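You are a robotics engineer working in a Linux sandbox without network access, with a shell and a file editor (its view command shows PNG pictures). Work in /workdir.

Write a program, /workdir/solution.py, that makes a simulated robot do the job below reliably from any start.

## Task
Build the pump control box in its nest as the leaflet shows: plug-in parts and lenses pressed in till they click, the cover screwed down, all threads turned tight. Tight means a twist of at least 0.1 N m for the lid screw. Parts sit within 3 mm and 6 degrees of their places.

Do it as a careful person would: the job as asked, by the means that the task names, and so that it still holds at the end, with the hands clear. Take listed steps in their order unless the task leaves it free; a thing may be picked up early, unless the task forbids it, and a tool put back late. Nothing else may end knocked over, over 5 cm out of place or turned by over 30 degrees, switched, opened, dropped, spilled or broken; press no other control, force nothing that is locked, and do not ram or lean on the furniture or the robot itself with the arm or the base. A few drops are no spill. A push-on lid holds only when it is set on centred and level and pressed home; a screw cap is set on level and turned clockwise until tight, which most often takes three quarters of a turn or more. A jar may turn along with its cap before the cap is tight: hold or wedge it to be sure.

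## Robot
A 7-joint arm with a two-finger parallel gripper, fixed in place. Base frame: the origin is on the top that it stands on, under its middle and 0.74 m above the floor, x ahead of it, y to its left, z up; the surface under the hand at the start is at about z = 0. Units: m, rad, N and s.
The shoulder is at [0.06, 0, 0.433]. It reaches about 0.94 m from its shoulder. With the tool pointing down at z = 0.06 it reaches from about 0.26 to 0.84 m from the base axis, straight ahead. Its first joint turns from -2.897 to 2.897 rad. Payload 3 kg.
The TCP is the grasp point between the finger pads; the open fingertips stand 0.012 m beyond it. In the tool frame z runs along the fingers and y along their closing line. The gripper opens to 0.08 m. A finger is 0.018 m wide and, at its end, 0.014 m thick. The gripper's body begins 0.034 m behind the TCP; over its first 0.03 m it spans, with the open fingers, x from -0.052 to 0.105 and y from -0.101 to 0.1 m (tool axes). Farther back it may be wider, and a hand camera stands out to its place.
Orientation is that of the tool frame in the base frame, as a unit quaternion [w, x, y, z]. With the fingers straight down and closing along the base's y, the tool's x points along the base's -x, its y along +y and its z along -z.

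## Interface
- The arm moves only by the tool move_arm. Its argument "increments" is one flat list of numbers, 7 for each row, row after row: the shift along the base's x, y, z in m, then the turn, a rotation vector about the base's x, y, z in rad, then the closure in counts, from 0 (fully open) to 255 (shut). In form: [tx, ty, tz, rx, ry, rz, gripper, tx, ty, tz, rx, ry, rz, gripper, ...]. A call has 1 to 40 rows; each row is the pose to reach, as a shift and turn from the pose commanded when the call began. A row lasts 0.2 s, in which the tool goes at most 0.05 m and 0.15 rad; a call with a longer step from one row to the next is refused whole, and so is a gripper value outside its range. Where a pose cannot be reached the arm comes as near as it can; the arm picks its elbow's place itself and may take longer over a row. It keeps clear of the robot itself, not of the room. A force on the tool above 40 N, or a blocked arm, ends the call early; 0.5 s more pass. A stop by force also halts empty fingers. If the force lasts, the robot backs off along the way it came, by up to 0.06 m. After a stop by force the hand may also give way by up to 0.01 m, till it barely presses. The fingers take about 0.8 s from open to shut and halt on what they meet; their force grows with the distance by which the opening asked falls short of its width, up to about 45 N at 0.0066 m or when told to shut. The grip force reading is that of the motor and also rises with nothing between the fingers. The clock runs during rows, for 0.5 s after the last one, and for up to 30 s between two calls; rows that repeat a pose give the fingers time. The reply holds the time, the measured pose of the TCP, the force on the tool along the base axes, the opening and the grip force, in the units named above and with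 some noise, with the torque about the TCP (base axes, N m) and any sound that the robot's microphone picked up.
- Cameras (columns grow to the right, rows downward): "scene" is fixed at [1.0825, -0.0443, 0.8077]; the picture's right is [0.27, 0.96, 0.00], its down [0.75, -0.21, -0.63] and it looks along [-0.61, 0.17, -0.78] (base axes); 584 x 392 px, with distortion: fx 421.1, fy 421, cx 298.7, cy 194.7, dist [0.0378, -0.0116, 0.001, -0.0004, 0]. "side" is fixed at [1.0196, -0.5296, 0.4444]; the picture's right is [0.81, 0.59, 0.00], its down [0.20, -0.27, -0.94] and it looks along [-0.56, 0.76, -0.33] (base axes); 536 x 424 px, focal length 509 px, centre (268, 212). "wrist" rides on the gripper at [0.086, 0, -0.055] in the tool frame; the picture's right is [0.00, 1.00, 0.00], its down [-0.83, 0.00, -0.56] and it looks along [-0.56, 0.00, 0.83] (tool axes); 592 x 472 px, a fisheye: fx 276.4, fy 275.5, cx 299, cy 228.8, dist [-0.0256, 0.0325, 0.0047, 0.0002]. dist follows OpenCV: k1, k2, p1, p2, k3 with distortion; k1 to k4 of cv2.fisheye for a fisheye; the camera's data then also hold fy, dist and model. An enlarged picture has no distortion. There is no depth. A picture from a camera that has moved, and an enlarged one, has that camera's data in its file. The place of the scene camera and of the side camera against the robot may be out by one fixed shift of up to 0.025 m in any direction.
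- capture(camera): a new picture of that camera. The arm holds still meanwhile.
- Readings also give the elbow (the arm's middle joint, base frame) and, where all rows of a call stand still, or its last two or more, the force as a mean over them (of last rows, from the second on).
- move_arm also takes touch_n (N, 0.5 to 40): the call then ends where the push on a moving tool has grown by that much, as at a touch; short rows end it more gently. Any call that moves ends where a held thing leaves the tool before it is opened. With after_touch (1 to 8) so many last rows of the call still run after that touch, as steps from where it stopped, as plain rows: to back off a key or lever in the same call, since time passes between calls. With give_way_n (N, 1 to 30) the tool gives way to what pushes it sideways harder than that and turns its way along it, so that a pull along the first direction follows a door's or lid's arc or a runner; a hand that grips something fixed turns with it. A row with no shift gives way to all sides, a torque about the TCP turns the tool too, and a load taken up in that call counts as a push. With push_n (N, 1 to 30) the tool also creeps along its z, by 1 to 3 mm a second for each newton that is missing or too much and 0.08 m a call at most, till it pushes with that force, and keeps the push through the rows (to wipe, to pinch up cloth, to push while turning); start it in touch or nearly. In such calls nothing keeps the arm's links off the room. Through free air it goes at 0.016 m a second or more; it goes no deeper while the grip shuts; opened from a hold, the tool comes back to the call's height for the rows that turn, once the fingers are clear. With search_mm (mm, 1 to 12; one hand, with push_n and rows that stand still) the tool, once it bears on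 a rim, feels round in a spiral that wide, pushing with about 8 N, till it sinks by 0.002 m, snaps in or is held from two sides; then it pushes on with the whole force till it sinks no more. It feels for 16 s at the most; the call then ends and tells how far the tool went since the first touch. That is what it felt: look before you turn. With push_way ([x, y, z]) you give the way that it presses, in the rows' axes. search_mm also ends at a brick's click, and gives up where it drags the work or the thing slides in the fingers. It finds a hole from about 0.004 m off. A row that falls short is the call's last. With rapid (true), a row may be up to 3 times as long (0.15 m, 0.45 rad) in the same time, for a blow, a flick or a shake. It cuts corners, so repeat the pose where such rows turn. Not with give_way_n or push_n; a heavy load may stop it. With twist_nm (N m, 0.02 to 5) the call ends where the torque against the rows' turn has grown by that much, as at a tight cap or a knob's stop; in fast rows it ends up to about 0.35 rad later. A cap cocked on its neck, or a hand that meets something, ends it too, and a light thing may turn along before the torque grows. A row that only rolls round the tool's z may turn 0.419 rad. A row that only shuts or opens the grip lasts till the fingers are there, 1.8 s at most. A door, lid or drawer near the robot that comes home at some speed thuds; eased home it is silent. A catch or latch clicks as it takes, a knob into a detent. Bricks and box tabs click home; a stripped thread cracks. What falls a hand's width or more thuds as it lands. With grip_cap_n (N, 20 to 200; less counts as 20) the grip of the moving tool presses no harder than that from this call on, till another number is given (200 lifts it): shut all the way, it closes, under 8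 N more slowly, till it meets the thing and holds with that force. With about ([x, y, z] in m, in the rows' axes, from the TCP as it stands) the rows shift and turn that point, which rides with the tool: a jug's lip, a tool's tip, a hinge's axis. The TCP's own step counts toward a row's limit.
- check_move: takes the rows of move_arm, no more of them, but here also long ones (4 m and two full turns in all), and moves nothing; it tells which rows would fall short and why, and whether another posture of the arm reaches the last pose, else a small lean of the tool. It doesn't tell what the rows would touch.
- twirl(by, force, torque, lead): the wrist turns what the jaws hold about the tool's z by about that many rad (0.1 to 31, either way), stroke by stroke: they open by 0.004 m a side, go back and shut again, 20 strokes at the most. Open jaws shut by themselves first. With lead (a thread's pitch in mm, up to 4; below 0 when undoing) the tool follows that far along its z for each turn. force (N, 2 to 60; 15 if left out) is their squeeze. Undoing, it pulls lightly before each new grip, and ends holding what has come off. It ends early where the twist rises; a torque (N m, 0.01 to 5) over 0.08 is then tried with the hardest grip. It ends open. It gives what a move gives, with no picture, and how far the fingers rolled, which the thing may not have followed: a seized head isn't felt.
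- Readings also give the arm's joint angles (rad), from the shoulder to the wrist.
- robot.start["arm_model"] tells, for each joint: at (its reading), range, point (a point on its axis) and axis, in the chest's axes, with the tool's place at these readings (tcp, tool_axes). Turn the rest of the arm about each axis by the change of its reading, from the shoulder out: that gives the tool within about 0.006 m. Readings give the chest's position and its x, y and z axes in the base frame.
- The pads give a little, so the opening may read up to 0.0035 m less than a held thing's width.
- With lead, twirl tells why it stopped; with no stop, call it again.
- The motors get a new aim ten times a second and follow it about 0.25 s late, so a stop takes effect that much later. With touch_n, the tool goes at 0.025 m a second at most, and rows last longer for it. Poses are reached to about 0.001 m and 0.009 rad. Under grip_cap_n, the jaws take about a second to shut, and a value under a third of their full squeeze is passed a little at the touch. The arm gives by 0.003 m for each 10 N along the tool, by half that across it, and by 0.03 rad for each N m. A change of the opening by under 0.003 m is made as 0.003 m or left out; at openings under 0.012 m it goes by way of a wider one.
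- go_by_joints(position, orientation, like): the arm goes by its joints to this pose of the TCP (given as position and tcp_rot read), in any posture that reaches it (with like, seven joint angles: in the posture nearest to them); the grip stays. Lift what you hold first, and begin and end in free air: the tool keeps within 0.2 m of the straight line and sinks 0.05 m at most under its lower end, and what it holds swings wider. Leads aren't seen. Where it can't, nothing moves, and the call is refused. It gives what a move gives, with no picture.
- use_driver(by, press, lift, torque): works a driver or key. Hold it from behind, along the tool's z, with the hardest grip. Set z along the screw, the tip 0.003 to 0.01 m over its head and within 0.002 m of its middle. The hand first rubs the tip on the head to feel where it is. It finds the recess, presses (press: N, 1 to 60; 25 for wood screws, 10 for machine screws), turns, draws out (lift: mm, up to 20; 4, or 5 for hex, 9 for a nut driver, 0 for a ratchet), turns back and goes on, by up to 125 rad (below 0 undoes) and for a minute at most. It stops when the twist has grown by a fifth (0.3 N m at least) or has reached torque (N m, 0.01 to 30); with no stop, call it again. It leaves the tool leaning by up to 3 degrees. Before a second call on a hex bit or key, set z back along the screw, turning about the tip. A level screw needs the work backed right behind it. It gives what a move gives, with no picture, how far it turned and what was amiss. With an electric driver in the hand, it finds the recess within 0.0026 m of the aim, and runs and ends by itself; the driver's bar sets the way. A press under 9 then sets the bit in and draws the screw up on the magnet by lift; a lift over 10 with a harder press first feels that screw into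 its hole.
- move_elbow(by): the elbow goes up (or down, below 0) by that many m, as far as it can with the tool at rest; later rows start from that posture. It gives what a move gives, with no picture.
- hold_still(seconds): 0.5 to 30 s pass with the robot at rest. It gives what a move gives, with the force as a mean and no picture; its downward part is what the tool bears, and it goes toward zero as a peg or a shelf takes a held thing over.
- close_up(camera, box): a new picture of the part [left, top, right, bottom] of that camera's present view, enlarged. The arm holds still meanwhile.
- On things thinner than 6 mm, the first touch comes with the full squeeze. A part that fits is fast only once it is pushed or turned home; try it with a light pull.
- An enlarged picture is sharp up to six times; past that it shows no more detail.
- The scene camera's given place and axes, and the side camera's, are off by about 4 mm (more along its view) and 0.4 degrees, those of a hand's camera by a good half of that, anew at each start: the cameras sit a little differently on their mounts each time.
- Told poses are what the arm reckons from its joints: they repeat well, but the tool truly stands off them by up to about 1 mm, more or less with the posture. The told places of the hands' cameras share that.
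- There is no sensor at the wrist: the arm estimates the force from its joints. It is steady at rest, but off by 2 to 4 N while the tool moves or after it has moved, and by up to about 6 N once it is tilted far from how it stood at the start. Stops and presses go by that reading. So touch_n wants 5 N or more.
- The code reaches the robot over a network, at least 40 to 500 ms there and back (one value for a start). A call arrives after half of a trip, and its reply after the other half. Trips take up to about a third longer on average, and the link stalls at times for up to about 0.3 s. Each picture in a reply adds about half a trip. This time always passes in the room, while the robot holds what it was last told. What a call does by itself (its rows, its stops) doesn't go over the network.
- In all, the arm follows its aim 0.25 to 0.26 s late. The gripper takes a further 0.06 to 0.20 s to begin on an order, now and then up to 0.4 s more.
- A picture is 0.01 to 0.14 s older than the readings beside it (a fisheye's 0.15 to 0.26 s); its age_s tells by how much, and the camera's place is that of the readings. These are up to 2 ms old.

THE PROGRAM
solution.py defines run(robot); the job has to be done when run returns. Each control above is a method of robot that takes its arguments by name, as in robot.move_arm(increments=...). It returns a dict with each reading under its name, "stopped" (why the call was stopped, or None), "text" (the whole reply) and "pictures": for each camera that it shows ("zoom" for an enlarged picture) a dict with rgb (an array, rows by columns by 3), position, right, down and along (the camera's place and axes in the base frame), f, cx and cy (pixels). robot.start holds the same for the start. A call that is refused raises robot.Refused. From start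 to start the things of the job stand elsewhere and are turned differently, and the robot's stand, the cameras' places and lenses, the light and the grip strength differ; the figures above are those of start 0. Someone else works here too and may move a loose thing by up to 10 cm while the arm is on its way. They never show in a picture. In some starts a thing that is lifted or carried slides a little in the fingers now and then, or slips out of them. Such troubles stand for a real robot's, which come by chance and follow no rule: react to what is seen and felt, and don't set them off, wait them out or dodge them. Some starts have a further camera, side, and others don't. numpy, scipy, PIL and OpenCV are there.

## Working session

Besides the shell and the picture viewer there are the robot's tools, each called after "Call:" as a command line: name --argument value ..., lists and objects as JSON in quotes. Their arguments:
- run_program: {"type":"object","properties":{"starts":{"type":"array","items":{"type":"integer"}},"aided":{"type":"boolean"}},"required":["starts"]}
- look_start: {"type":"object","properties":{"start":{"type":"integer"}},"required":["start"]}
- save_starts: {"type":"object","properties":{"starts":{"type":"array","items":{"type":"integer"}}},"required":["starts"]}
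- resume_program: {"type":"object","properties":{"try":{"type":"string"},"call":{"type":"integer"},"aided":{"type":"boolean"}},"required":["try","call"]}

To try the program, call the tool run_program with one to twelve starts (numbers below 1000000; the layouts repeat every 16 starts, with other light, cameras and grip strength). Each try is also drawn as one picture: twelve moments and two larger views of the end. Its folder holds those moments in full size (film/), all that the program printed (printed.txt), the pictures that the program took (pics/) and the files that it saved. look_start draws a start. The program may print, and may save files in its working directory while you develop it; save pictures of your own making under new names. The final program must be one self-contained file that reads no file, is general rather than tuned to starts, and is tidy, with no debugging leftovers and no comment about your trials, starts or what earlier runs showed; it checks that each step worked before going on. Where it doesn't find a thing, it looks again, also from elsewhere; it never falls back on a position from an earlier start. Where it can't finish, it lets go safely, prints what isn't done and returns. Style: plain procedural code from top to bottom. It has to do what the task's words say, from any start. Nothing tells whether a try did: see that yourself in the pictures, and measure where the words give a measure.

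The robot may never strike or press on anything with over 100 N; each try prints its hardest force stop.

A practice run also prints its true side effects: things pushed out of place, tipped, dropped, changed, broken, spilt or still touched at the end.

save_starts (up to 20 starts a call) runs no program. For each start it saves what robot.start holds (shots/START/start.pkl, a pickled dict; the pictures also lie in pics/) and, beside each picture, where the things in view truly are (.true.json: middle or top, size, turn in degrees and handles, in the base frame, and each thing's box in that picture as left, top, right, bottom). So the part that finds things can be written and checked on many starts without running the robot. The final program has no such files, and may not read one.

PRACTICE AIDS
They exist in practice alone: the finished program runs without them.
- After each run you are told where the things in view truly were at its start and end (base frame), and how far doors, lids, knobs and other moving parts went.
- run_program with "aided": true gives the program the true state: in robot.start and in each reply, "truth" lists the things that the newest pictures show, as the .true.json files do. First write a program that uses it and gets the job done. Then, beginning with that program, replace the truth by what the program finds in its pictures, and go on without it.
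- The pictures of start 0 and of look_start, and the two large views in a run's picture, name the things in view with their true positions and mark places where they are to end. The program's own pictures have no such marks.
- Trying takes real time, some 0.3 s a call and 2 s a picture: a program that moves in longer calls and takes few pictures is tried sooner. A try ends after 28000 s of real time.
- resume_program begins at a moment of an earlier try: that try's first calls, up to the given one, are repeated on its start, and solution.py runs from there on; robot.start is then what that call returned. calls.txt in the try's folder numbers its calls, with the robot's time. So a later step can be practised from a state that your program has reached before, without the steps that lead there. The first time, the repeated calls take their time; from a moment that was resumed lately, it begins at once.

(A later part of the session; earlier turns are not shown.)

Call:
run_program --starts '[60,61,62,63,64,65,66,67,68,69,70,71]'

```text
start 60: the program ran to its end; ended at 1204 s after 680 calls; force stops 0; side effects: none; picture: runs/040_start60/film.png
truly, at the start (base frame, m): cable grommet middle [0.351, 0.127, 0.009], turned -4.0 degrees; cable grommet middle [0.234, 0.156, 0.009], turned 20.0 degrees; cable grommet middle [0.274, 0.081, 0.009], turned 10.0 degrees; control board middle [0.212, 0.284, 0.014], turned -9.0 degrees; control box cover middle [-0.009, 0.318, 0.029], turned 12.0 degrees; mains plug middle [0.565, 0.071, 0.013], turned 17.0 degrees; motor plug middle [0.616, 0.056, 0.013], turned 0.0 degrees; sensor plug middle [0.709, 0.215, 0.013], turned -27.0 degrees; fuse carrier middle [0.714, 0.068, 0.012], turned -19.0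 degrees; fuse carrier middle [0.864, 0.174, 0.012], turned -7.0 degrees; motor relay middle [0.626, 0.144, 0.018], turned 31.0 degrees; program module middle [0.613, 0.235, 0.016], turned -15.0 degrees; plug-in capacitor middle [0.757, 0.12, 0.022], turned -24.0 degrees; green lamp lens middle [0.625, 0.3, 0.014], turned 0.0 degrees; red lamp lens middle [0.671, 0.3, 0.014], turned 1.0 degrees; lid screw middle [0.715, 0.3, 0.016], turned 0.0 degrees
truly, at the end (base frame, m): cable grommet middle [0.404, 0.19, 0.023], turned 0.0 degrees; cable grommet middle [0.496, 0.19, 0.023], turned -180.0 degrees; cable grommet middle [0.45, 0.19, 0.023], turned 0.0 degrees; control board middle [0.45, 0.273, 0.034], turned 0.0 degrees; control box cover middle [0.45, 0.264, 0.061], turned 0.0 degrees; mains plug middle [0.404, 0.233, 0.035], turned 0.0 degrees; motor plug middle [0.45, 0.233, 0.035], turned 0.0 degrees; sensor plug middle [0.496, 0.233, 0.035], turned 0.0 degrees; fuse carrier middle [0.496, 0.269, 0.034], turned 0.0 degrees; fuse carrier middle [0.404, 0.269, 0.034], turned 180.0 degrees; motor relay middle [0.496, 0.307, 0.04], turned 0.0 degrees; program module middle [0.45, 0.309, 0.038], turned 0.0 degrees; plug-in capacitor middle [0.404, 0.305, 0.044], turned 7.0 degrees; green lamp lens middle [0.424, 0.216, 0.078], turned 1.0 degrees; red lamp lens middle [0.476, 0.217, 0.078], turned -1.0 degrees; lid screw middle [0.364, 0.265, 0.066], turned 7.0 degrees
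real 1700 c680 The box is built.

start 61: the program ran to its end; ended at 1907 s after 921 calls; force stops 0; side effects: none; picture: runs/040_start61/film.png
truly, at the start (base frame, m): cable grommet middle [0.291, 0.109, 0.009], turned 29.0 degrees; cable grommet middle [0.336, 0.127, 0.009], turned -12.0 degrees; cable grommet middle [0.204, 0.1, 0.009], turned 41.0 degrees; control board middle [0.203, 0.305, 0.014], turned -2.0 degrees; control box cover middle [-0.039, 0.303, 0.029], turned 26.0 degrees; mains plug middle [0.537, 0.075, 0.013], turned -1.0 degrees; motor plug middle [0.596, 0.091, 0.013], turned -14.0 degrees; sensor plug middle [0.671, 0.263, 0.013], turned 32.0 degrees; fuse carrier middle [0.701, 0.052, 0.012], turned 26.0 degrees; fuse carrier middle [0.878, 0.187, 0.012], turned 8.0 degrees; motor relay middle [0.606, 0.355, 0.018], turned 13.0 degrees; program module middle [0.73, 0.352, 0.016], turned 17.0 degrees; plug-in capacitor middle [0.776, 0.148, 0.022], turned 0.0 degrees; green lamp lens middle [0.625, 0.3, 0.014], turned 0.0 degrees; red lamp lens middle [0.67, 0.3, 0.014], turned 0.0 degrees; lid screw middle [0.715, 0.3, 0.016], turned 0.0 degrees
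truly, at the end (base frame, m): cable grommet middle [0.449, 0.191, 0.023], turned 0.0 degrees; cable grommet middle [0.404, 0.191, 0.023], turned 180.0 degrees; cable grommet middle [0.495, 0.191, 0.023], turned 0.0 degrees; control board middle [0.449, 0.273, 0.034], turned 0.0 degrees; control box cover middle [0.45, 0.265, 0.061], turned 0.0 degrees; mains plug middle [0.403, 0.233, 0.035], turned 0.0 degrees; motor plug middle [0.449, 0.233, 0.035], turned 0.0 degrees; sensor plug middle [0.495, 0.233, 0.035], turned 0.0 degrees; fuse carrier middle [0.495, 0.269, 0.034], turned 0.0 degrees; fuse carrier middle [0.403, 0.269, 0.034], turned 0.0 degrees; motor relay middle [0.496, 0.307, 0.04], turned 0.0 degrees; program module middle [0.45, 0.309, 0.038], turned 0.0 degrees; plug-in capacitor middle [0.404, 0.305, 0.044], turned 35.0 degrees; green lamp lens middle [0.424, 0.217, 0.078], turned 0.0 degrees; red lamp lens middle [0.476, 0.217, 0.078], turned 0.0 degrees; lid screw middle [0.364, 0.266, 0.066], turned 6.0 degrees
real 2394 c65 grommet: stopped in row 5: the held thing left the tool; the commanded | c405 fuse: stopped in row 14: the held thing left the tool; the commanded p | c594 cover: stopped in row 1: the arm was blocked (hand on something outsid | c597 cover: stopped in row 1: the arm was blocked (arm near the robot's bod | c599 cover: stopped in row 1: the arm was blocked (arm near the robot's bod | c601 cover: stopped in row 1: the arm was blocked (arm near the robot's bod | c921 The box is built.

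start 62: the program ran to its end; ended at 1720 s after 779 calls; force stops 0; side effects: none; picture: runs/040_start62/film.png
truly, at the start (base frame, m): cable grommet middle [0.24, -0.146, 0.009], turned -32.0 degrees; cable grommet middle [0.217, 0.048, 0.009], turned -56.0 degrees; cable grommet middle [0.357, 0.094, 0.009], turned -13.0 degrees; control board middle [0.245, 0.14, 0.014], turned -43.0 degrees; control box cover middle [0.137, 0.33, 0.029], turned -60.0 degrees; mains plug middle [0.489, -0.251, 0.013], turned -34.0 degrees; motor plug middle [0.554, -0.179, 0.013], turned -54.0 degrees; sensor plug middle [0.481, -0.311, 0.013], turned -55.0 degrees; fuse carrier middle [0.664, -0.3, 0.012], turned -76.0 degrees; fuse carrier middle [0.711, -0.419, 0.012], turned -35.0 degrees; motor relay middle [0.376, -0.211, 0.018], turned -65.0 degrees; program module middle [0.539, -0.215, 0.016], turned -20.0 degrees; plug-in capacitor middle [0.535, -0.343, 0.022], turned -42.0 degrees; green lamp lens middle [0.583, -0.159, 0.014], turned -45.0 degrees; red lamp lens middle [0.615, -0.191, 0.014], turned -45.0 degrees; lid screw middle [0.647, -0.223, 0.016], turned -45.0 degrees
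truly, at the end (base frame, m): cable grommet middle [0.35, -0.08, 0.023], turned -45.0 degrees; cable grommet middle [0.414, -0.145, 0.023], turned -45.0 degrees; cable grommet middle [0.382, -0.113, 0.023], turned -45.0 degrees; control board middle [0.44, -0.055, 0.034], turned -45.0 degrees; control box cover middle [0.434, -0.06, 0.061], turned -45.0 degrees; mains plug middle [0.379, -0.05, 0.035], turned -45.0 degrees; motor plug middle [0.412, -0.083, 0.035], turned -45.0 degrees; sensor plug middle [0.444, -0.115, 0.035], turned -45.0 degrees; fuse carrier middle [0.47, -0.09, 0.034], turned 135.0 degrees; fuse carrier middle [0.405, -0.025, 0.035], turned -46.0 degrees; motor relay middle [0.496, -0.063, 0.04], turned -45.0 degrees; program module middle [0.465, -0.029, 0.038], turned -45.0 degrees; plug-in capacitor middle [0.43, 0.001, 0.044], turned -10.0 degrees; green lamp lens middle [0.382, -0.075, 0.078], turned -45.0 degrees; red lamp lens middle [0.419, -0.112, 0.078], turned -44.0 degrees; lid screw middle [0.374, 0.001, 0.066], turned -45.0 degrees
real 2179 c205 relay: stopped in row 8: the held thing left the tool; the commanded p | c779 The box is built.

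start 63: the program ran to its end; ended at 1634 s after 836 calls; force stops 0; side effects: none; picture: runs/040_start63/film.png
truly, at the start (base frame, m): cable grommet middle [0.281, -0.086, 0.009], turned -33.0 degrees; cable grommet middle [0.23, -0.057, 0.009], turned -58.0 degrees; cable grommet middle [0.227, 0.022, 0.009], turned -45.0 degrees; control board middle [0.338, 0.077, 0.014], turned -36.0 degrees; control box cover middle [0.23, 0.266, 0.029], turned -50.0 degrees; mains plug middle [0.404, -0.299, 0.013], turned -48.0 degrees; motor plug middle [0.451, -0.371, 0.013], turned -50.0 degrees; sensor plug middle [0.637, -0.36, 0.013], turned -52.0 degrees; fuse carrier middle [0.667, -0.504, 0.012], turned -72.0 degrees; fuse carrier middle [0.607, -0.462, 0.012], turned -40.0 degrees; motor relay middle [0.606, -0.272, 0.018], turned -43.0 degrees; program module middle [0.768, -0.24, 0.016], turned -9.0 degrees; plug-in capacitor middle [0.714, -0.367, 0.022], turned -41.0 degrees; green lamp lens middle [0.654, -0.23, 0.014], turned -45.0 degrees; red lamp lens middle [0.686, -0.261, 0.014], turned -45.0 degrees; lid screw middle [0.718, -0.293, 0.016], turned -45.0 degrees
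truly, at the end (base frame, m): cable grommet middle [0.42, -0.151, 0.023], turned -46.0 degrees; cable grommet middle [0.453, -0.183, 0.023], turned -45.0 degrees; cable grommet middle [0.485, -0.216, 0.023], turned -45.0 degrees; control board middle [0.511, -0.124, 0.034], turned -45.0 degrees; control box cover middle [0.505, -0.13, 0.061], turned -45.0 degrees; mains plug middle [0.45, -0.12, 0.035], turned -45.0 degrees; motor plug middle [0.483, -0.153, 0.035], turned -45.0 degrees; sensor plug middle [0.515, -0.185, 0.035], turned -45.0 degrees; fuse carrier middle [0.475, -0.094, 0.035], turned -45.0 degrees; fuse carrier middle [0.54, -0.16, 0.035], turned -45.0 degrees; motor relay middle [0.567, -0.133, 0.04], turned -45.0 degrees; program module middle [0.536, -0.099, 0.038], turned -45.0 degrees; plug-in capacitor middle [0.501, -0.069, 0.044], turned -100.0 degrees; green lamp lens middle [0.453, -0.146, 0.078], turned -45.0 degrees; red lamp lens middle [0.49, -0.183, 0.078], turned -45.0 degrees; lid screw middle [0.444, -0.07, 0.066], turned -40.0 degrees
real 2272 c257 capacitor: stopped in row 5: the held thing left the tool; the command | c836 The box is built.

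start 64: the program ran to its end; ended at 1544 s after 767 calls; force stops 0; side effects: none; picture: runs/040_start64/film.png
truly, at the start (base frame, m): cable grommet middle [0.391, 0.08, 0.009], turned -12.0 degrees; cable grommet middle [0.252, 0.163, 0.009], turned 11.0 degrees; cable grommet middle [0.177, 0.058, 0.009], turned 27.0 degrees; control board middle [0.207, 0.342, 0.014], turned -4.0 degrees; control box cover middle [-0.039, 0.327, 0.029], turned 10.0 degrees; mains plug middle [0.649, 0.135, 0.013], turned 36.0 degrees; motor plug middle [0.575, 0.079, 0.013], turned 10.0 degrees; sensor plug middle [0.754, 0.242, 0.013], turned 25.0 degrees; fuse carrier middle [0.792, 0.14, 0.012], turned 3.0 degrees; fuse carrier middle [0.86, 0.191, 0.012], turned -24.0 degrees; motor relay middle [0.637, 0.234, 0.018], turned 24.0 degrees; program module middle [0.576, 0.142, 0.016], turned -30.0 degrees; plug-in capacitor middle [0.727, 0.13, 0.022], turned -1.0 degrees; green lamp lens middle [0.625, 0.3, 0.014], turned 0.0 degrees; red lamp lens middle [0.67, 0.3, 0.014], turned 0.0 degrees; lid screw middle [0.715, 0.3, 0.016], turned 0.0 degrees
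truly, at the end (base frame, m): cable grommet middle [0.403, 0.19, 0.023], turned 0.0 degrees; cable grommet middle [0.45, 0.19, 0.023], turned 0.0 degrees; cable grommet middle [0.495, 0.19, 0.023], turned 0.0 degrees; control board middle [0.45, 0.273, 0.034], turned 0.0 degrees; control box cover middle [0.45, 0.265, 0.061], turned 0.0 degrees; mains plug middle [0.404, 0.233, 0.035], turned 0.0 degrees; motor plug middle [0.449, 0.233, 0.035], turned 0.0 degrees; sensor plug middle [0.495, 0.233, 0.035], turned 0.0 degrees; fuse carrier middle [0.496, 0.269, 0.034], turned 0.0 degrees; fuse carrier middle [0.404, 0.269, 0.034], turned 180.0 degrees; motor relay middle [0.495, 0.307, 0.04], turned 0.0 degrees; program module middle [0.449, 0.309, 0.038], turned 0.0 degrees; plug-in capacitor middle [0.404, 0.305, 0.044], turned 26.0 degrees; green lamp lens middle [0.423, 0.217, 0.078], turned 0.0 degrees; red lamp lens middle [0.475, 0.216, 0.078], turned 1.0 degrees; lid screw middle [0.364, 0.265, 0.066], turned 8.0 degrees
real 1981 c67 grommet: stopped in row 20: the force on the tool changed by as much a | c88 grommet: stopped in row 20: the force on the tool changed by as much a | c767 The box is built.

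start 65: the program ran to its end; ended at 1447 s after 761 calls; force stops 0; side effects: none; picture: runs/040_start65/film.png
truly, at the start (base frame, m): cable grommet middle [0.322, -0.048, 0.009], turned -58.0 degrees; cable grommet middle [0.276, -0.046, 0.009], turned -36.0 degrees; cable grommet middle [0.291, 0.029, 0.009], turned -1.0 degrees; control board middle [0.383, 0.078, 0.014], turned -39.0 degrees; control box cover middle [0.245, 0.285, 0.029], turned -37.0 degrees; mains plug middle [0.609, -0.278, 0.013], turned -3.0 degrees; motor plug middle [0.448, -0.346, 0.013], turned -39.0 degrees; sensor plug middle [0.597, -0.476, 0.013], turned -50.0 degrees; fuse carrier middle [0.561, -0.493, 0.012], turned -86.0 degrees; fuse carrier middle [0.709, -0.451, 0.012], turned -59.0 degrees; motor relay middle [0.438, -0.283, 0.018], turned -38.0 degrees; program module middle [0.5, -0.336, 0.016], turned -25.0 degrees; plug-in capacitor middle [0.732, -0.244, 0.022], turned -75.0 degrees; green lamp lens middle [0.654, -0.23, 0.014], turned -45.0 degrees; red lamp lens middle [0.686, -0.261, 0.014], turned -45.0 degrees; lid screw middle [0.718, -0.293, 0.016], turned -45.0 degrees
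truly, at the end (base frame, m): cable grommet middle [0.421, -0.15, 0.023], turned -45.0 degrees; cable grommet middle [0.453, -0.183, 0.023], turned -45.0 degrees; cable grommet middle [0.486, -0.216, 0.023], turned 135.0 degrees; control board middle [0.512, -0.124, 0.034], turned -45.0 degrees; control box cover middle [0.506, -0.13, 0.061], turned -45.0 degrees; mains plug middle [0.451, -0.12, 0.035], turned -45.0 degrees; motor plug middle [0.484, -0.153, 0.035], turned -45.0 degrees; sensor plug middle [0.516, -0.185, 0.035], turned -45.0 degrees; fuse carrier middle [0.542, -0.16, 0.034], turned -45.0 degrees; fuse carrier middle [0.477, -0.095, 0.034], turned -45.0 degrees; motor relay middle [0.568, -0.133, 0.04], turned -45.0 degrees; program module middle [0.537, -0.099, 0.038], turned -45.0 degrees; plug-in capacitor middle [0.502, -0.069, 0.044], turned -52.0 degrees; green lamp lens middle [0.454, -0.146, 0.078], turned -45.0 degrees; red lamp lens middle [0.49, -0.183, 0.078], turned -45.0 degrees; lid screw middle [0.445, -0.07, 0.066], turned -40.0 degrees
real 1982 c66 grommet: the fingers have not found it | c761 The box is built.

start 66: the program ran to its end; ended at 1397 s after 707 calls; force stops 0; side effects: none; picture: runs/040_start66/film.png
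truly, at the start (base frame, m): cable grommet middle [0.401, 0.135, 0.009], turned -35.0 degrees; cable grommet middle [0.255, 0.172, 0.009], turned 11.0 degrees; cable grommet middle [0.191, 0.127, 0.009], turned -12.0 degrees; control board middle [0.232, 0.275, 0.014], turned 0.0 degrees; control box cover middle [0.008, 0.404, 0.029], turned 12.0 degrees; mains plug middle [0.611, 0.164, 0.013], turned -24.0 degrees; motor plug middle [0.668, 0.192, 0.013], turned 26.0 degrees; sensor plug middle [0.628, 0.05, 0.013], turned -16.0 degrees; fuse carrier middle [0.684, 0.123, 0.012], turned 16.0 degrees; fuse carrier middle [0.844, 0.099, 0.012], turned 18.0 degrees; motor relay middle [0.607, 0.252, 0.018], turned -11.0 degrees; program module middle [0.614, 0.124, 0.016], turned 9.0 degrees; plug-in capacitor middle [0.76, 0.23, 0.022], turned -16.0 degrees; green lamp lens middle [0.625, 0.3, 0.014], turned 0.0 degrees; red lamp lens middle [0.67, 0.3, 0.014], turned 0.0 degrees; lid screw middle [0.715, 0.3, 0.016], turned 0.0 degrees
truly, at the end (base frame, m): cable grommet middle [0.404, 0.19, 0.023], turned 0.0 degrees; cable grommet middle [0.45, 0.19, 0.023], turned 0.0 degrees; cable grommet middle [0.496, 0.19, 0.023], turned 0.0 degrees; control board middle [0.45, 0.273, 0.034], turned 0.0 degrees; control box cover middle [0.45, 0.265, 0.061], turned 0.0 degrees; mains plug middle [0.404, 0.233, 0.035], turned 1.0 degrees; motor plug middle [0.45, 0.233, 0.035], turned 0.0 degrees; sensor plug middle [0.496, 0.233, 0.035], turned 0.0 degrees; fuse carrier middle [0.496, 0.269, 0.035], turned 0.0 degrees; fuse carrier middle [0.404, 0.269, 0.035], turned 0.0 degrees; motor relay middle [0.496, 0.307, 0.04], turned 0.0 degrees; program module middle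 [0.45, 0.309, 0.038], turned 0.0 degrees; plug-in capacitor middle [0.404, 0.305, 0.044], turned 8.0 degrees; green lamp lens middle [0.424, 0.217, 0.078], turned 0.0 degrees; red lamp lens middle [0.476, 0.217, 0.078], turned 0.0 degrees; lid screw middle [0.364, 0.265, 0.066], turned 8.0 degrees
real 1869 c333 motor plug: stopped in row 6: the held thing left the tool; the comman | c707 The box is built.

start 67: the program ran to its end; ended at 19414 s after 3562 calls; force stops 18, the hardest at 101 N; side effects: none; picture: runs/040_start67/film.png
truly, at the start (base frame, m): cable grommet middle [0.331, 0.12, 0.009], turned -1.0 degrees; cable grommet middle [0.262, 0.087, 0.009], turned -30.0 degrees; cable grommet middle [0.222, 0.139, 0.009], turned -12.0 degrees; control board middle [0.212, 0.284, 0.014], turned -11.0 degrees; control box cover middle [-0.023, 0.39, 0.029], turned 24.0 degrees; mains plug middle [0.648, 0.156, 0.013], turned -4.0 degrees; motor plug middle [0.624, 0.107, 0.013], turned -19.0 degrees; sensor plug middle [0.751, 0.213, 0.013], turned 6.0 degrees; fuse carrier middle [0.724, 0.13, 0.012], turned -35.0 degrees; fuse carrier middle [0.851, 0.092, 0.012], turned 39.0 degrees; motor relay middle [0.628, 0.258, 0.018], turned -24.0 degrees; program module middle [0.699, 0.247, 0.016], turned 33.0 degrees; plug-in capacitor middle [0.782, 0.128, 0.022], turned -25.0 degrees; green lamp lens middle [0.625, 0.3, 0.014], turned 0.0 degrees; red lamp lens middle [0.67, 0.3, 0.014], turned 0.0 degrees; lid screw middle [0.715, 0.3, 0.016], turned 0.0 degrees
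truly, at the end (base frame, m): cable grommet middle [0.404, 0.19, 0.023], turned 0.0 degrees; cable grommet middle [0.45, 0.19, 0.023], turned 0.0 degrees; cable grommet middle [0.222, 0.139, 0.009], turned -12.0 degrees; control board middle [0.212, 0.284, 0.014], turned -11.0 degrees; control box cover middle [-0.023, 0.39, 0.029], turned 24.0 degrees; mains plug middle [0.648, 0.156, 0.013], turned -4.0 degrees; motor plug middle [0.624, 0.107, 0.013], turned -19.0 degrees; sensor plug middle [0.559, 0.113, 0.013], turned 13.0 degrees; fuse carrier middle [0.724, 0.13, 0.012], turned -35.0 degrees; fuse carrier middle [0.851, 0.092, 0.012], turned 39.0 degrees; motor relay middle [0.628, 0.258, 0.018], turned -24.0 degrees; program module middle [0.699, 0.247, 0.016], turned 33.0 degrees; plug-in capacitor middle [0.866, 0.184, 0.022], turned -21.0 degrees; green lamp lens middle [0.625, 0.3, 0.014], turned 0.0 degrees; red lamp lens middle [0.67, 0.3, 0.014], turned 0.0 degrees; lid screw middle [0.715, 0.3, 0.016], turned 0.0 degrees
real 24185 e hand has met something hard | c2324 grommet: the hand has met something hard | c2500 grommet: the hand has met something hard | c2677 grommet: the hand has met something hard | c2854 grommet: the hand has met something hard | c3030 grommet: the hand has met something hard | c3207 grommet: the hand has met something hard | c3384 grommet: the hand has met something hard | c3561 grommet: the hand has met something hard | c3561 Stopped: the grommet cannot be built in. Not built in: grommet, board,

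start 68: the program ran to its end; ended at 1141 s after 661 calls; force stops 0; side effects: none; picture: runs/040_start68/film.png
truly, at the start (base frame, m): cable grommet middle [0.383, 0.137, 0.009], turned -7.0 degrees; cable grommet middle [0.233, 0.204, 0.009], turned 1.0 degrees; cable grommet middle [0.171, 0.149, 0.009], turned -26.0 degrees; control board middle [0.213, 0.302, 0.014], turned 0.0 degrees; control box cover middle [-0.033, 0.328, 0.029], turned -39.0 degrees; mains plug middle [0.607, 0.259, 0.013], turned 16.0 degrees; motor plug middle [0.573, 0.069, 0.013], turned -8.0 degrees; sensor plug middle [0.752, 0.187, 0.013], turned -44.0 degrees; fuse carrier middle [0.681, 0.197, 0.012], turned -10.0 degrees; fuse carrier middle [0.825, 0.125, 0.012], turned -4.0 degrees; motor relay middle [0.657, 0.346, 0.018], turned -21.0 degrees; program module middle [0.727, 0.328, 0.016], turned -6.0 degrees; plug-in capacitor middle [0.657, 0.119, 0.022], turned -16.0 degrees; green lamp lens middle [0.625, 0.3, 0.014], turned 0.0 degrees; red lamp lens middle [0.67, 0.3, 0.014], turned 0.0 degrees; lid screw middle [0.715, 0.3, 0.016], turned 0.0 degrees
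truly, at the end (base frame, m): cable grommet middle [0.403, 0.191, 0.023], turned 0.0 degrees; cable grommet middle [0.449, 0.191, 0.023], turned 0.0 degrees; cable grommet middle [0.495, 0.191, 0.023], turned 0.0 degrees; control board middle [0.45, 0.273, 0.034], turned 0.0 degrees; control box cover middle [0.449, 0.265, 0.061], turned 0.0 degrees; mains plug middle [0.403, 0.234, 0.035], turned 0.0 degrees; motor plug middle [0.449, 0.233, 0.035], turned 0.0 degrees; sensor plug middle [0.495, 0.233, 0.035], turned 0.0 degrees; fuse carrier middle [0.495, 0.269, 0.035], turned 0.0 degrees; fuse carrier middle [0.403, 0.27, 0.034], turned 179.0 degrees; motor relay middle [0.496, 0.307, 0.04], turned 0.0 degrees; program module middle [0.45, 0.309, 0.038], turned 0.0 degrees; plug-in capacitor middle [0.404, 0.306, 0.044], turned 12.0 degrees; green lamp lens middle [0.423, 0.217, 0.078], turned -1.0 degrees; red lamp lens middle [0.475, 0.217, 0.078], turned 1.0 degrees; lid screw middle [0.364, 0.265, 0.066], turned 6.0 degrees
real 1572 c661 The box is built.

start 69: the program ran to its end; ended at 1408 s after 774 calls; force stops 0; side effects: none; picture: runs/040_start69/film.png
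truly, at the start (base frame, m): cable grommet middle [0.355, 0.112, 0.009], turned -39.0 degrees; cable grommet middle [0.215, 0.258, 0.009], turned 2.0 degrees; cable grommet middle [0.238, 0.21, 0.009], turned 13.0 degrees; control board middle [0.227, 0.343, 0.014], turned 2.0 degrees; control box cover middle [-0.011, 0.399, 0.029], turned -5.0 degrees; mains plug middle [0.666, 0.2, 0.013], turned 28.0 degrees; motor plug middle [0.547, 0.114, 0.013], turned -41.0 degrees; sensor plug middle [0.675, 0.252, 0.013], turned 30.0 degrees; fuse carrier middle [0.788, 0.209, 0.012], turned -33.0 degrees; fuse carrier middle [0.87, 0.163, 0.012], turned 25.0 degrees; motor relay middle [0.61, 0.253, 0.018], turned -20.0 degrees; program module middle [0.725, 0.238, 0.016], turned -18.0 degrees; plug-in capacitor middle [0.628, 0.139, 0.022], turned 24.0 degrees; green lamp lens middle [0.625, 0.3, 0.014], turned 0.0 degrees; red lamp lens middle [0.67, 0.3, 0.014], turned 0.0 degrees; control box shell middle [0.45, 0.265, 0.039], turned 0.0 degrees
truly, at the end (base frame, m): cable grommet middle [0.404, 0.191, 0.023], turned 0.0 degrees; cable grommet middle [0.496, 0.191, 0.023], turned 0.0 degrees; cable grommet middle [0.45, 0.191, 0.023], turned 0.0 degrees; control board middle [0.45, 0.273, 0.034], turned 0.0 degrees; control box cover middle [0.449, 0.266, 0.061], turned 0.0 degrees; mains plug middle [0.403, 0.233, 0.035], turned 1.0 degrees; motor plug middle [0.45, 0.233, 0.035], turned 0.0 degrees; sensor plug middle [0.496, 0.233, 0.035], turned 0.0 degrees; fuse carrier middle [0.403, 0.269, 0.034], turned 180.0 degrees; fuse carrier middle [0.496, 0.269, 0.034], turned -180.0 degrees; motor relay middle [0.496, 0.308, 0.041], turned 0.0 degrees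; program module middle [0.45, 0.309, 0.038], turned 0.0 degrees; plug-in capacitor middle [0.403, 0.305, 0.044], turned 55.0 degrees; green lamp lens middle [0.423, 0.218, 0.078], turned 0.0 degrees; red lamp lens middle [0.475, 0.218, 0.078], turned 3.0 degrees; lid screw middle [0.364, 0.265, 0.066], turned 10.0 degrees
truly, parts that move: way bar (green end pushed in: it drives in; red: o slides from -5 (shut) to 5 (open) mm: 5 at the start, 5 to 5 on the way, 5 at the end; electric cross screwdriver shaft turns from 0 (shut) to 360 (open) degrees: -0 at the start, -0 to -0 on the way, -0 at the end
real 1931 c162 relay: stopped in row 6: the held thing left the tool; the commanded p | c310 fuse: stopped in row 6: the held thing left the tool; the commanded po | c512 screw: stopped in row 6: the force on the tool changed by as much as w | c774 The box is built.

start 70: the program ran to its end; ended at 1562 s after 808 calls; force stops 0; side effects: none; picture: runs/040_start70/film.png
truly, at the start (base frame, m): cable grommet middle [0.336, 0.089, 0.009], turned 22.0 degrees; cable grommet middle [0.247, 0.167, 0.009], turned -6.0 degrees; cable grommet middle [0.17, 0.181, 0.009], turned 17.0 degrees; control board middle [0.209, 0.278, 0.014], turned 8.0 degrees; control box cover middle [-0.031, 0.375, 0.029], turned 18.0 degrees; mains plug middle [0.529, 0.07, 0.013], turned 38.0 degrees; motor plug middle [0.674, 0.083, 0.013], turned 29.0 degrees; sensor plug middle [0.75, 0.098, 0.013], turned 24.0 degrees; fuse carrier middle [0.832, 0.102, 0.012], turned -35.0 degrees; fuse carrier middle [0.827, 0.149, 0.012], turned -15.0 degrees; motor relay middle [0.622, 0.225, 0.018], turned 3.0 degrees; program module middle [0.699, 0.359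, 0.016], turned 34.0 degrees; plug-in capacitor middle [0.629, 0.127, 0.022], turned 0.0 degrees; green lamp lens middle [0.625, 0.3, 0.014], turned -3.0 degrees; red lamp lens middle [0.67, 0.3, 0.014], turned 0.0 degrees; lid screw middle [0.715, 0.3, 0.016], turned 0.0 degrees
truly, at the end (base frame, m): cable grommet middle [0.405, 0.19, 0.023], turned 0.0 degrees; cable grommet middle [0.451, 0.19, 0.023], turned 0.0 degrees; cable grommet middle [0.497, 0.19, 0.023], turned 0.0 degrees; control board middle [0.45, 0.272, 0.034], turned 0.0 degrees; control box cover middle [0.45, 0.264, 0.061], turned 0.0 degrees; mains plug middle [0.404, 0.232, 0.035], turned 0.0 degrees; motor plug middle [0.45, 0.232, 0.035], turned 0.0 degrees; sensor plug middle [0.496, 0.232, 0.035], turned 0.0 degrees; fuse carrier middle [0.405, 0.268, 0.034], turned 180.0 degrees; fuse carrier middle [0.497, 0.268, 0.034], turned 0.0 degrees; motor relay middle [0.497, 0.306, 0.04], turned 0.0 degrees; program module middle [0.451, 0.308, 0.038], turned 180.0 degrees; plug-in capacitor middle [0.405, 0.304, 0.044], turned 23.0 degrees; green lamp lens middle [0.425, 0.216, 0.078], turned 0.0 degrees; red lamp lens middle [0.477, 0.217, 0.078], turned 1.0 degrees; lid screw middle [0.364, 0.265, 0.066], turned 5.0 degrees
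real 2057 c64 grommet: stopped in row 6: the held thing left the tool; the commanded | c808 The box is built.

start 71: the program ran to its end; ended at 1541 s after 767 calls; force stops 0; side effects: none; picture: runs/040_start71/film.png
truly, at the start (base frame, m): cable grommet middle [0.335, 0.146, 0.009], turned -10.0 degrees; cable grommet middle [0.318, 0.102, 0.009], turned 12.0 degrees; cable grommet middle [0.228, 0.086, 0.009], turned 21.0 degrees; control board middle [0.214, 0.299, 0.014], turned 2.0 degrees; control box cover middle [-0.01, 0.375, 0.029], turned -21.0 degrees; mains plug middle [0.604, 0.132, 0.013], turned 14.0 degrees; motor plug middle [0.673, 0.167, 0.013], turned -10.0 degrees; sensor plug middle [0.751, 0.143, 0.013], turned -2.0 degrees; fuse carrier middle [0.824, 0.158, 0.012], turned -21.0 degrees; fuse carrier middle [0.74, 0.173, 0.012], turned 11.0 degrees; motor relay middle [0.544, 0.112, 0.018], turned 24.0 degrees; program module middle [0.684, 0.24, 0.016], turned -19.0 degrees; plug-in capacitor middle [0.781, 0.247, 0.022], turned -32.0 degrees; green lamp lens middle [0.625, 0.3, 0.014], turned 0.0 degrees; red lamp lens middle [0.67, 0.3, 0.014], turned 0.0 degrees; lid screw middle [0.715, 0.3, 0.016], turned 0.0 degrees
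truly, at the end (base frame, m): cable grommet middle [0.403, 0.19, 0.023], turned 0.0 degrees; cable grommet middle [0.45, 0.19, 0.023], turned 0.0 degrees; cable grommet middle [0.496, 0.19, 0.023], turned 180.0 degrees; control board middle [0.45, 0.272, 0.034], turned 0.0 degrees; control box cover middle [0.45, 0.264, 0.061], turned 0.0 degrees; mains plug middle [0.404, 0.232, 0.035], turned 0.0 degrees; motor plug middle [0.45, 0.232, 0.035], turned 0.0 degrees; sensor plug middle [0.496, 0.232, 0.035], turned 0.0 degrees; fuse carrier middle [0.496, 0.268, 0.034], turned 0.0 degrees; fuse carrier middle [0.404, 0.268, 0.035], turned -180.0 degrees; motor relay middle [0.496, 0.306, 0.04], turned 0.0 degrees; program module middle [0.45, 0.308, 0.038], turned 0.0 degrees; plug-in capacitor middle [0.404, 0.304, 0.044], turned -7.0 degrees; green lamp lens middle [0.424, 0.216, 0.078], turned 0.0 degrees; red lamp lens middle [0.476, 0.216, 0.078], turned 1.0 degrees; lid screw middle [0.364, 0.265, 0.066], turned 3.0 degrees
real 1960 c767 The box is built.
```

```bash
cd /workdir; sed -n 1,90p runs/040_start67/log.txt | cut -c1-260
```

```text
  27 c15    fit calibrate base v7 0.90/1.00 [-4.2  2.2  0.1  0.   0.  -0. ]
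  27 c15    fit calibrate base v7 0.68/1.00 [ 4.2 -2.2  0.   0.   0.  -0. ]
  27 c15 calibrate 3 base [449.  264.3   0.1  -0.2] eye [3.8 0.3 2. ] [-0.06, 0.1, 0.06] mounts [ 86.   -0.2 -55.2  85.2  -0.4 -55.   85.5   0.7 -55.2] 
  34 c18 scan v17 cover[-23 390   0  24]; leaflet[350 478 135   8]; board[211 284   0 -11]; strip[626 298   0   0]; green lens[626 298   4   0]; red lens[671 298   4   0]; screw[716 298   4   0]; screw[761 298   4   0] (2.5s)
  54 c28 scan v27 driver[862 283   0 180] (0.3s)
  58 c31 scan v30 module[698 247   0  33]; motor plug[623 107   0 -19]; mains plug[647 156   0  -4]; fuse[850  92   0  38]; fuse[722 130   0 144]; grommet[ 748  213    0 -176]; capacitor[780 128   0  -3] (10.5s)
  72 c34 scan v33 relay[626 258   0 -24] (4.0s)
  92 c42 scan v41 grommet[260  87   0 150]; grommet[330 120   0  -1]; sensor plug[225 138   0 166] (3.8s)
 119 c57    fit calibrate base v7 0.84/0.94 [ 0.1  0.1  0.   0.   0.  -0. ]
 119 c57    fit calibrate base v7 0.61/0.94 [-0.1 -0.1 -0.   0.   0.  -0. ]
 119 c57 calibrate 7 base [449.1 264.4   0.1  -0.2] eye [3.2 0.8 2.1] [0.02, 0.18, 0.1] mounts [ 86.   -0.2 -55.2  85.2  -0.4 -55.   85.5   0.7 -55.2] 
 119 c57 ==== grommet real 201
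 119 c57 choose_grip grommet at [329.6 119.6   0.   -0.7] yaw -1 pitch 0 side 0 w 11 d 12 open 23 askew False final True short 0 P0>0 
 125 c60 choose_grip grommet at [330.4 119.2   0.   -0.9] yaw -1 pitch 0 side 0 w 11 d 12 open 23 askew False final True short 0 P0>0 
 135 c64 take gap 10.4 
 138 c67 check_grip v66 kept 0.77 slid 0.80 [-0.2 -0.5  0. ] [-0.  0. -0.]
 138 c67    fit line_up base v66 0.73/0.37 [ 0.5 -0.5  0.   0.   0.  -0.1]
 154 c75 press 6 [403.6 189.7  32. ] F [-0.8 -1.3  8.1] 
 157 c77 bear 14 2 [403.7 189.8  32. ] F [-1.4 -0.5 15.9]
 159 c79 feel_in True proud 0.6 
 164 c83 see_in_seat v82 0.79 [ 0.3 -0.6 -0.1  0.  -0.  -0.1] 
 164 c83 ==== grommet real 241
 164 c83 choose_grip grommet at [261.3  86.1   0.  150.2] yaw -30 pitch 20 side 0 w 11 d 8 open 23 askew False final True short 0 P0>0 
 168 c86 choose_grip grommet at [261.3  86.4   0.  150.3] yaw -30 pitch 20 side 0 w 11 d 8 open 23 askew False final True short 0 P0>0 
 178 c90 take gap 10.4 
 183 c93 check_grip v92 kept 0.76 slid 0.78 [ 0.2 -0.5  0.1] [ 0.  0. -0.]
 183 c93    fit line_up base v92 0.83/0.35 [-0.5 -0.2  0.   0.   0.   0. ]
 197 c100 press 6 [451.7 189.9  35.6] F [0.  0.9 5. ] 
 199 c101 bear 14 1 [451.8 189.8  35.5] F [-2.9  0.2 14.2]
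 200 c102 feel_in True proud 0.1 
 205 c106 see_in_seat v105 0.90 [-0.3  0.1 -0.3 -0.   0.   0. ] 
 205 c106 ==== grommet real 274
 205 c106 choose_grip grommet at [ 748.5  213.4    0.  -176.2] yaw 4 pitch 0 side 0 w 11 d 12 open 23 askew False final True short 0 P0>0 
 209 c109 scan v108 LOST grommet (1.2s)
 246 c124 make_out grommet [111, 114, 118, 123] at [748. 213.   0.] NONE true [] (63s)
 281 c127 scan v126  (7.8s)
 293 c130 scan v129  (10.4s)
 308 c133 scan v132  (7.7s)
 322 c136 scan v135  (7.8s)
 322 c136 make_out grommet [126, 129, 132, 135] at [809. 262.   0.] NONE true [] (51s)
 355 c139 scan v138  (10.5s)
 371 c142 scan v141  (12.6s)
 391 c146 scan v145  (12.7s)
 415 c151 scan v150  (8.8s)
 415 c151 make_out grommet [138, 141, 145, 150] at [629. 263.   0.] NONE true [] (41s)
 449 c154 scan v153  (4.3s)
 459 c157 scan v156  (6.0s)
 477 c164 scan v163  (3.7s)
 477 c164 make_out grommet [153, 156, 159, 163] at [809.  82.   0.] NONE true [] (19s)
 505 c168 scan v167  (4.0s)
 535 c179 make_out grommet [167, 172, 175, 178] at [629.  83.   0.] NONE true [] (30s)
 570 c182 scan v181  (6.3s)
 570 c182 make_out grommet [181] at [810. 442.   0.] NONE true [] (0s)
 580 c185 scan v184  (8.9s)
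 595 c188 scan v187  (11.5s)
 625 c197 scan v196  (9.3s)
 625 c197 make_out grommet [184, 187, 191, 196] at [630. 443.   0.] NONE true [] (28s)
 684 c210 make_out grommet [199, 202, 205, 209] at [449. 264.   0.] NONE true [] (45s)
 739 c223 make_out grommet [212, 216, 219, 222] at [449.  84.   0.] NONE true [] (44s)
 774 c226 scan v225  (17.2s)
 798 c229 scan v228  (29.2s)
 838 c233 scan v232  (30.0s)
 874 c236 scan v235  (24.3s)
 874 c236 make_out grommet [225, 228, 232, 235] at [450. 444.   0.] NONE true [] (28s)
 908 c239 scan v238  (3.9s)
 908 c239 make_out grommet [238] at [630. 593.   0.] NONE true [] (0s)
 917 c242 scan v241  (6.2s)
 929 c245 scan v244 MOVED sensor plug[228 141   0 -14] (9.7s)
 943 c248 scan v247  (5.7s)
 958 c252 scan v251  (3.7s)
 958 c252 make_out grommet [241, 244, 247, 251] at [269. 264.   0.] NONE true [] (36s)
 994 c256 scan v255  (22.5s)
1022 c260 scan v259  (27.3s)
1053 c263 scan v262  (5.2s)
1066 c267 scan v266  (16.4s)
1066 c267 make_out grommet [255, 259, 262, 266] at [270. 444.   0.] NONE true [] (10s)
1100 c271 scan v270  (7.4s)
1111 c274 scan v273  (7.6s)
1120 c275    >> stopped in row 3: the force on the tool passed its limit at 75 N (the readings are from after the stop); the commanded pose is now the measured one  [299.4 662.  182.3] gap 22.3 [-1.6 -3.8 -0.4]
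1120 c275 PRINT grommet: the hand has met something hard
1130 c280 scan v279  (7.6s)
1148 c285 scan v284  (13.4s)
1166 c288 scan v287  (8.5s)
1181 c291 scan v290  (9.5s)
1181 c291 make_out grommet [279, 284, 287, 290] at [748. 213.   0.] NONE true [] (51s)
1219 c295 scan v294  (10.0s)
1233 c298 scan v297  (7.4s)
1244 c301 scan v300  (12.5s)
1261 c304 scan v303  (9.1s)
1261 c304 make_out grommet [294, 297, 300, 303] at [809. 262.   0.] NONE true [] (52s)
```

```bash
cd /workdir && grep ">>" runs/040_start67/log.txt | cut -c1-250 | head -30; cat dev/lg.sh; cat dev/z.py; grep -n "^c27[2-6] " runs/040_start67/trace.txt | cut -c1-200
```

```text
1120 c275    >> stopped in row 3: the force on the tool passed its limit at 75 N (the readings are from after the stop); the commanded pose is now the measured one  [299.4 662.  182.3] gap 22.3 [-1.6 -3.8 -0.4]
2863 c599    >> stopped in row 3: the force on the tool passed its limit at 101 N (the readings are from after the stop); the commanded pose is now the measured one  [297.9 661.2 181.8] gap 4.1 [-1.8  0.  -0.6]
3548 c725    >> stopped in row 7: the force on the tool changed by as much as was asked; the commanded pose now lies on the row's line, as far along as the tool got  [558.8 112.9  15.3] gap 12.2 [-1.   0.2  1. ]
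4520 c904    >> stopped in row 4: the force on the tool passed its limit at 50 N (the readings are from after the stop); the commanded pose is now the measured one  [289.8 659.1 207.6] gap 23.2 [-1.4 -1.4 -0.4]
5518 c1082    >> stopped in row 4: the force on the tool passed its limit at 48 N (the readings are from after the stop); the commanded pose is now the measured one  [290.3 657.4 207.6] gap 23.2 [-1.5 -4.5 -1.5]
6492 c1258    >> stopped in row 4: the force on the tool passed its limit at 49 N (the readings are from after the stop); the commanded pose is now the measured one  [288.4 658.1 207.2] gap 23.2 [ 0.3 -1.7  0. ]
7502 c1435    >> stopped in row 3: the force on the tool passed its limit at 47 N (the readings are from after the stop); the commanded pose is now the measured one  [289.  659.2 206.1] gap 23.2 [-1.1 -2.8 -0.4]
8504 c1614    >> stopped in row 4: the force on the tool passed its limit at 50 N (the readings are from after the stop); the commanded pose is now the measured one  [288.9 659.1 207.9] gap 23.2 [ 2.2 -0.7  0.3]
9513 c1792    >> stopped in row 3: the force on the tool passed its limit at 48 N (the readings are from after the stop); the commanded pose is now the measured one  [290.1 659.1 207. ] gap 23.2 [ 0.2 -4.5  0.6]
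10503 c1969    >> stopped in row 4: the force on the tool passed its limit at 50 N (the readings are from after the stop); the commanded pose is now the measured one  [290.1 658.6 206.5] gap 23.2 [ 0.3 -0.5  0.3]
11503 c2147    >> stopped in row 3: the force on the tool passed its limit at 47 N (the readings are from after the stop); the commanded pose is now the measured one  [289.3 659.2 206.5] gap 23.2 [ 0.3 -2.2 -2.5]
12524 c2324    >> stopped in row 4: the force on the tool passed its limit at 48 N (the readings are from after the stop); the commanded pose is now the measured one  [290.5 659.2 207.4] gap 23.2 [-0.7 -2.1  2.8]
13516 c2500    >> stopped in row 4: the force on the tool passed its limit at 48 N (the readings are from after the stop); the commanded pose is now the measured one  [290.1 658.4 208. ] gap 23.2 [ 0.4 -4.4 -0.4]
14499 c2677    >> stopped in row 4: the force on the tool passed its limit at 49 N (the readings are from after the stop); the commanded pose is now the measured one  [289.8 658.1 209. ] gap 23.2 [-0.4 -3.9  0.3]
15470 c2854    >> stopped in row 3: the force on the tool passed its limit at 50 N (the readings are from after the stop); the commanded pose is now the measured one  [289.5 658.9 206.8] gap 23.2 [-1.8 -5.4  0. ]
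16445 c3030    >> stopped in row 4: the force on the tool passed its limit at 48 N (the readings are from after the stop); the commanded pose is now the measured one  [289.2 657.9 207.5] gap 23.2 [ 0.2 -3.5 -0.4]
17446 c3207    >> stopped in row 4: the force on the tool passed its limit at 49 N (the readings are from after the stop); the commanded pose is now the measured one  [289.5 657.6 207.7] gap 23.2 [ 0.6 -3.2 -1.9]
18422 c3384    >> stopped in row 4: the force on the tool passed its limit at 49 N (the readings are from after the stop); the commanded pose is now the measured one  [290.3 658.5 208.4] gap 23.2 [-0.3 -3.8  1.1]
19412 c3561    >> stopped in row 3: the force on the tool passed its limit at 49 N (the readings are from after the stop); the commanded pose is now the measured one  [289.5 658.9 207.1] gap 23.2 [-0.2 -4.9 -0.1]
# lg.sh run_dir_glob from_call to_call [width]
awk -v a=$2 -v b=$3 '{c=substr($2,2)+0; if (c>=a && c<=b) print}' /workdir/runs/$1/log.txt | sed 's/(the readings are.*stop)//; s/; the commanded pose[^[]* \(snap\|thud\|click\)/ \1/; s/; the commanded pose[^[]*/ /; s/askew False //; s/final True short 0//; s/the force on the tool changed by as much as was asked/TOUCH/; s/the force on the tool passed its limit/LIMIT/; s/stopped in row/row/; s/^ *[0-9]* //; s/press_with_fingertips/tips/; s/choose_grip/grip/; s/  */ /g' | cut -c1-${4:-170}
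exec(open('/workdir/dev/off.py').read())
def crop(run,n,place,r=30,size=520,gain=1.0,over=None):
    v=load(run,n); c=project(v,place); h=r*v.f[0]/norm(place-v.pose[:3,3]); s=size/2/h
    M=np.c_[s*np.eye(2),size/2-s*c]
    im=cv2.warpAffine((255*np.clip(gain*(v.rgb/255.)**0.6,0,1)).astype(np.uint8)[:,:,::-1].copy(),M,(size,size),flags=cv2.INTER_CUBIC)
    for form,pose in (over or []):
        e=outline(v,form,pose)
        for u in e.spots: cv2.circle(im,tuple(((u@M[:,:2].T+M[:,2])*16).astype(int)),16,(255,0,255),-1,cv2.LINE_AA,4)
    return label(im,'v%d'%n)
272:c272 1109.7 travel/move [284.1 641.8 170. ] roll 3.20 lean [ 0.2 -0. ] gap 22.3 F [-0.2  0.9 -0.2] q [1.13, 0.75, 0.11, 1.67, -0.12, 0.73, -3.13] 
273:c273 1110.9 enlarge/steady [284.1 641.8 170. ] roll 3.20 lean [ 0.2 -0. ] gap 22.3 F [-0.2  0.9 -0.2] q [1.13, 0.75, 0.11, 1.67, -0.12, 0.73, -3.13] 
274:c274 1110.9 examine/enlarge [284.1 641.8 170. ] roll 3.20 lean [ 0.2 -0. ] gap 22.3 F [-0.2  0.9 -0.2] q [] 
275:c275 1120.1 travel/move [299.4 662.  182.3] roll 3.13 lean [ 0.1 -0.1] gap 22.3 F [-1.6 -3.8 -0.4] q [1.14, 0.79, 0.1, 1.55, -0.1, 0.8, -3.07] 
276:c276 1121.0 build_in/recover [299.3 662.  182.4] roll 3.13 lean [ 0.1 -0.1] gap 22.3 F [-1.4 -3.3 -0.9] q [1.14, 0.79, 0.1, 1.55, -0.1, 0.8, -3.07] 
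```

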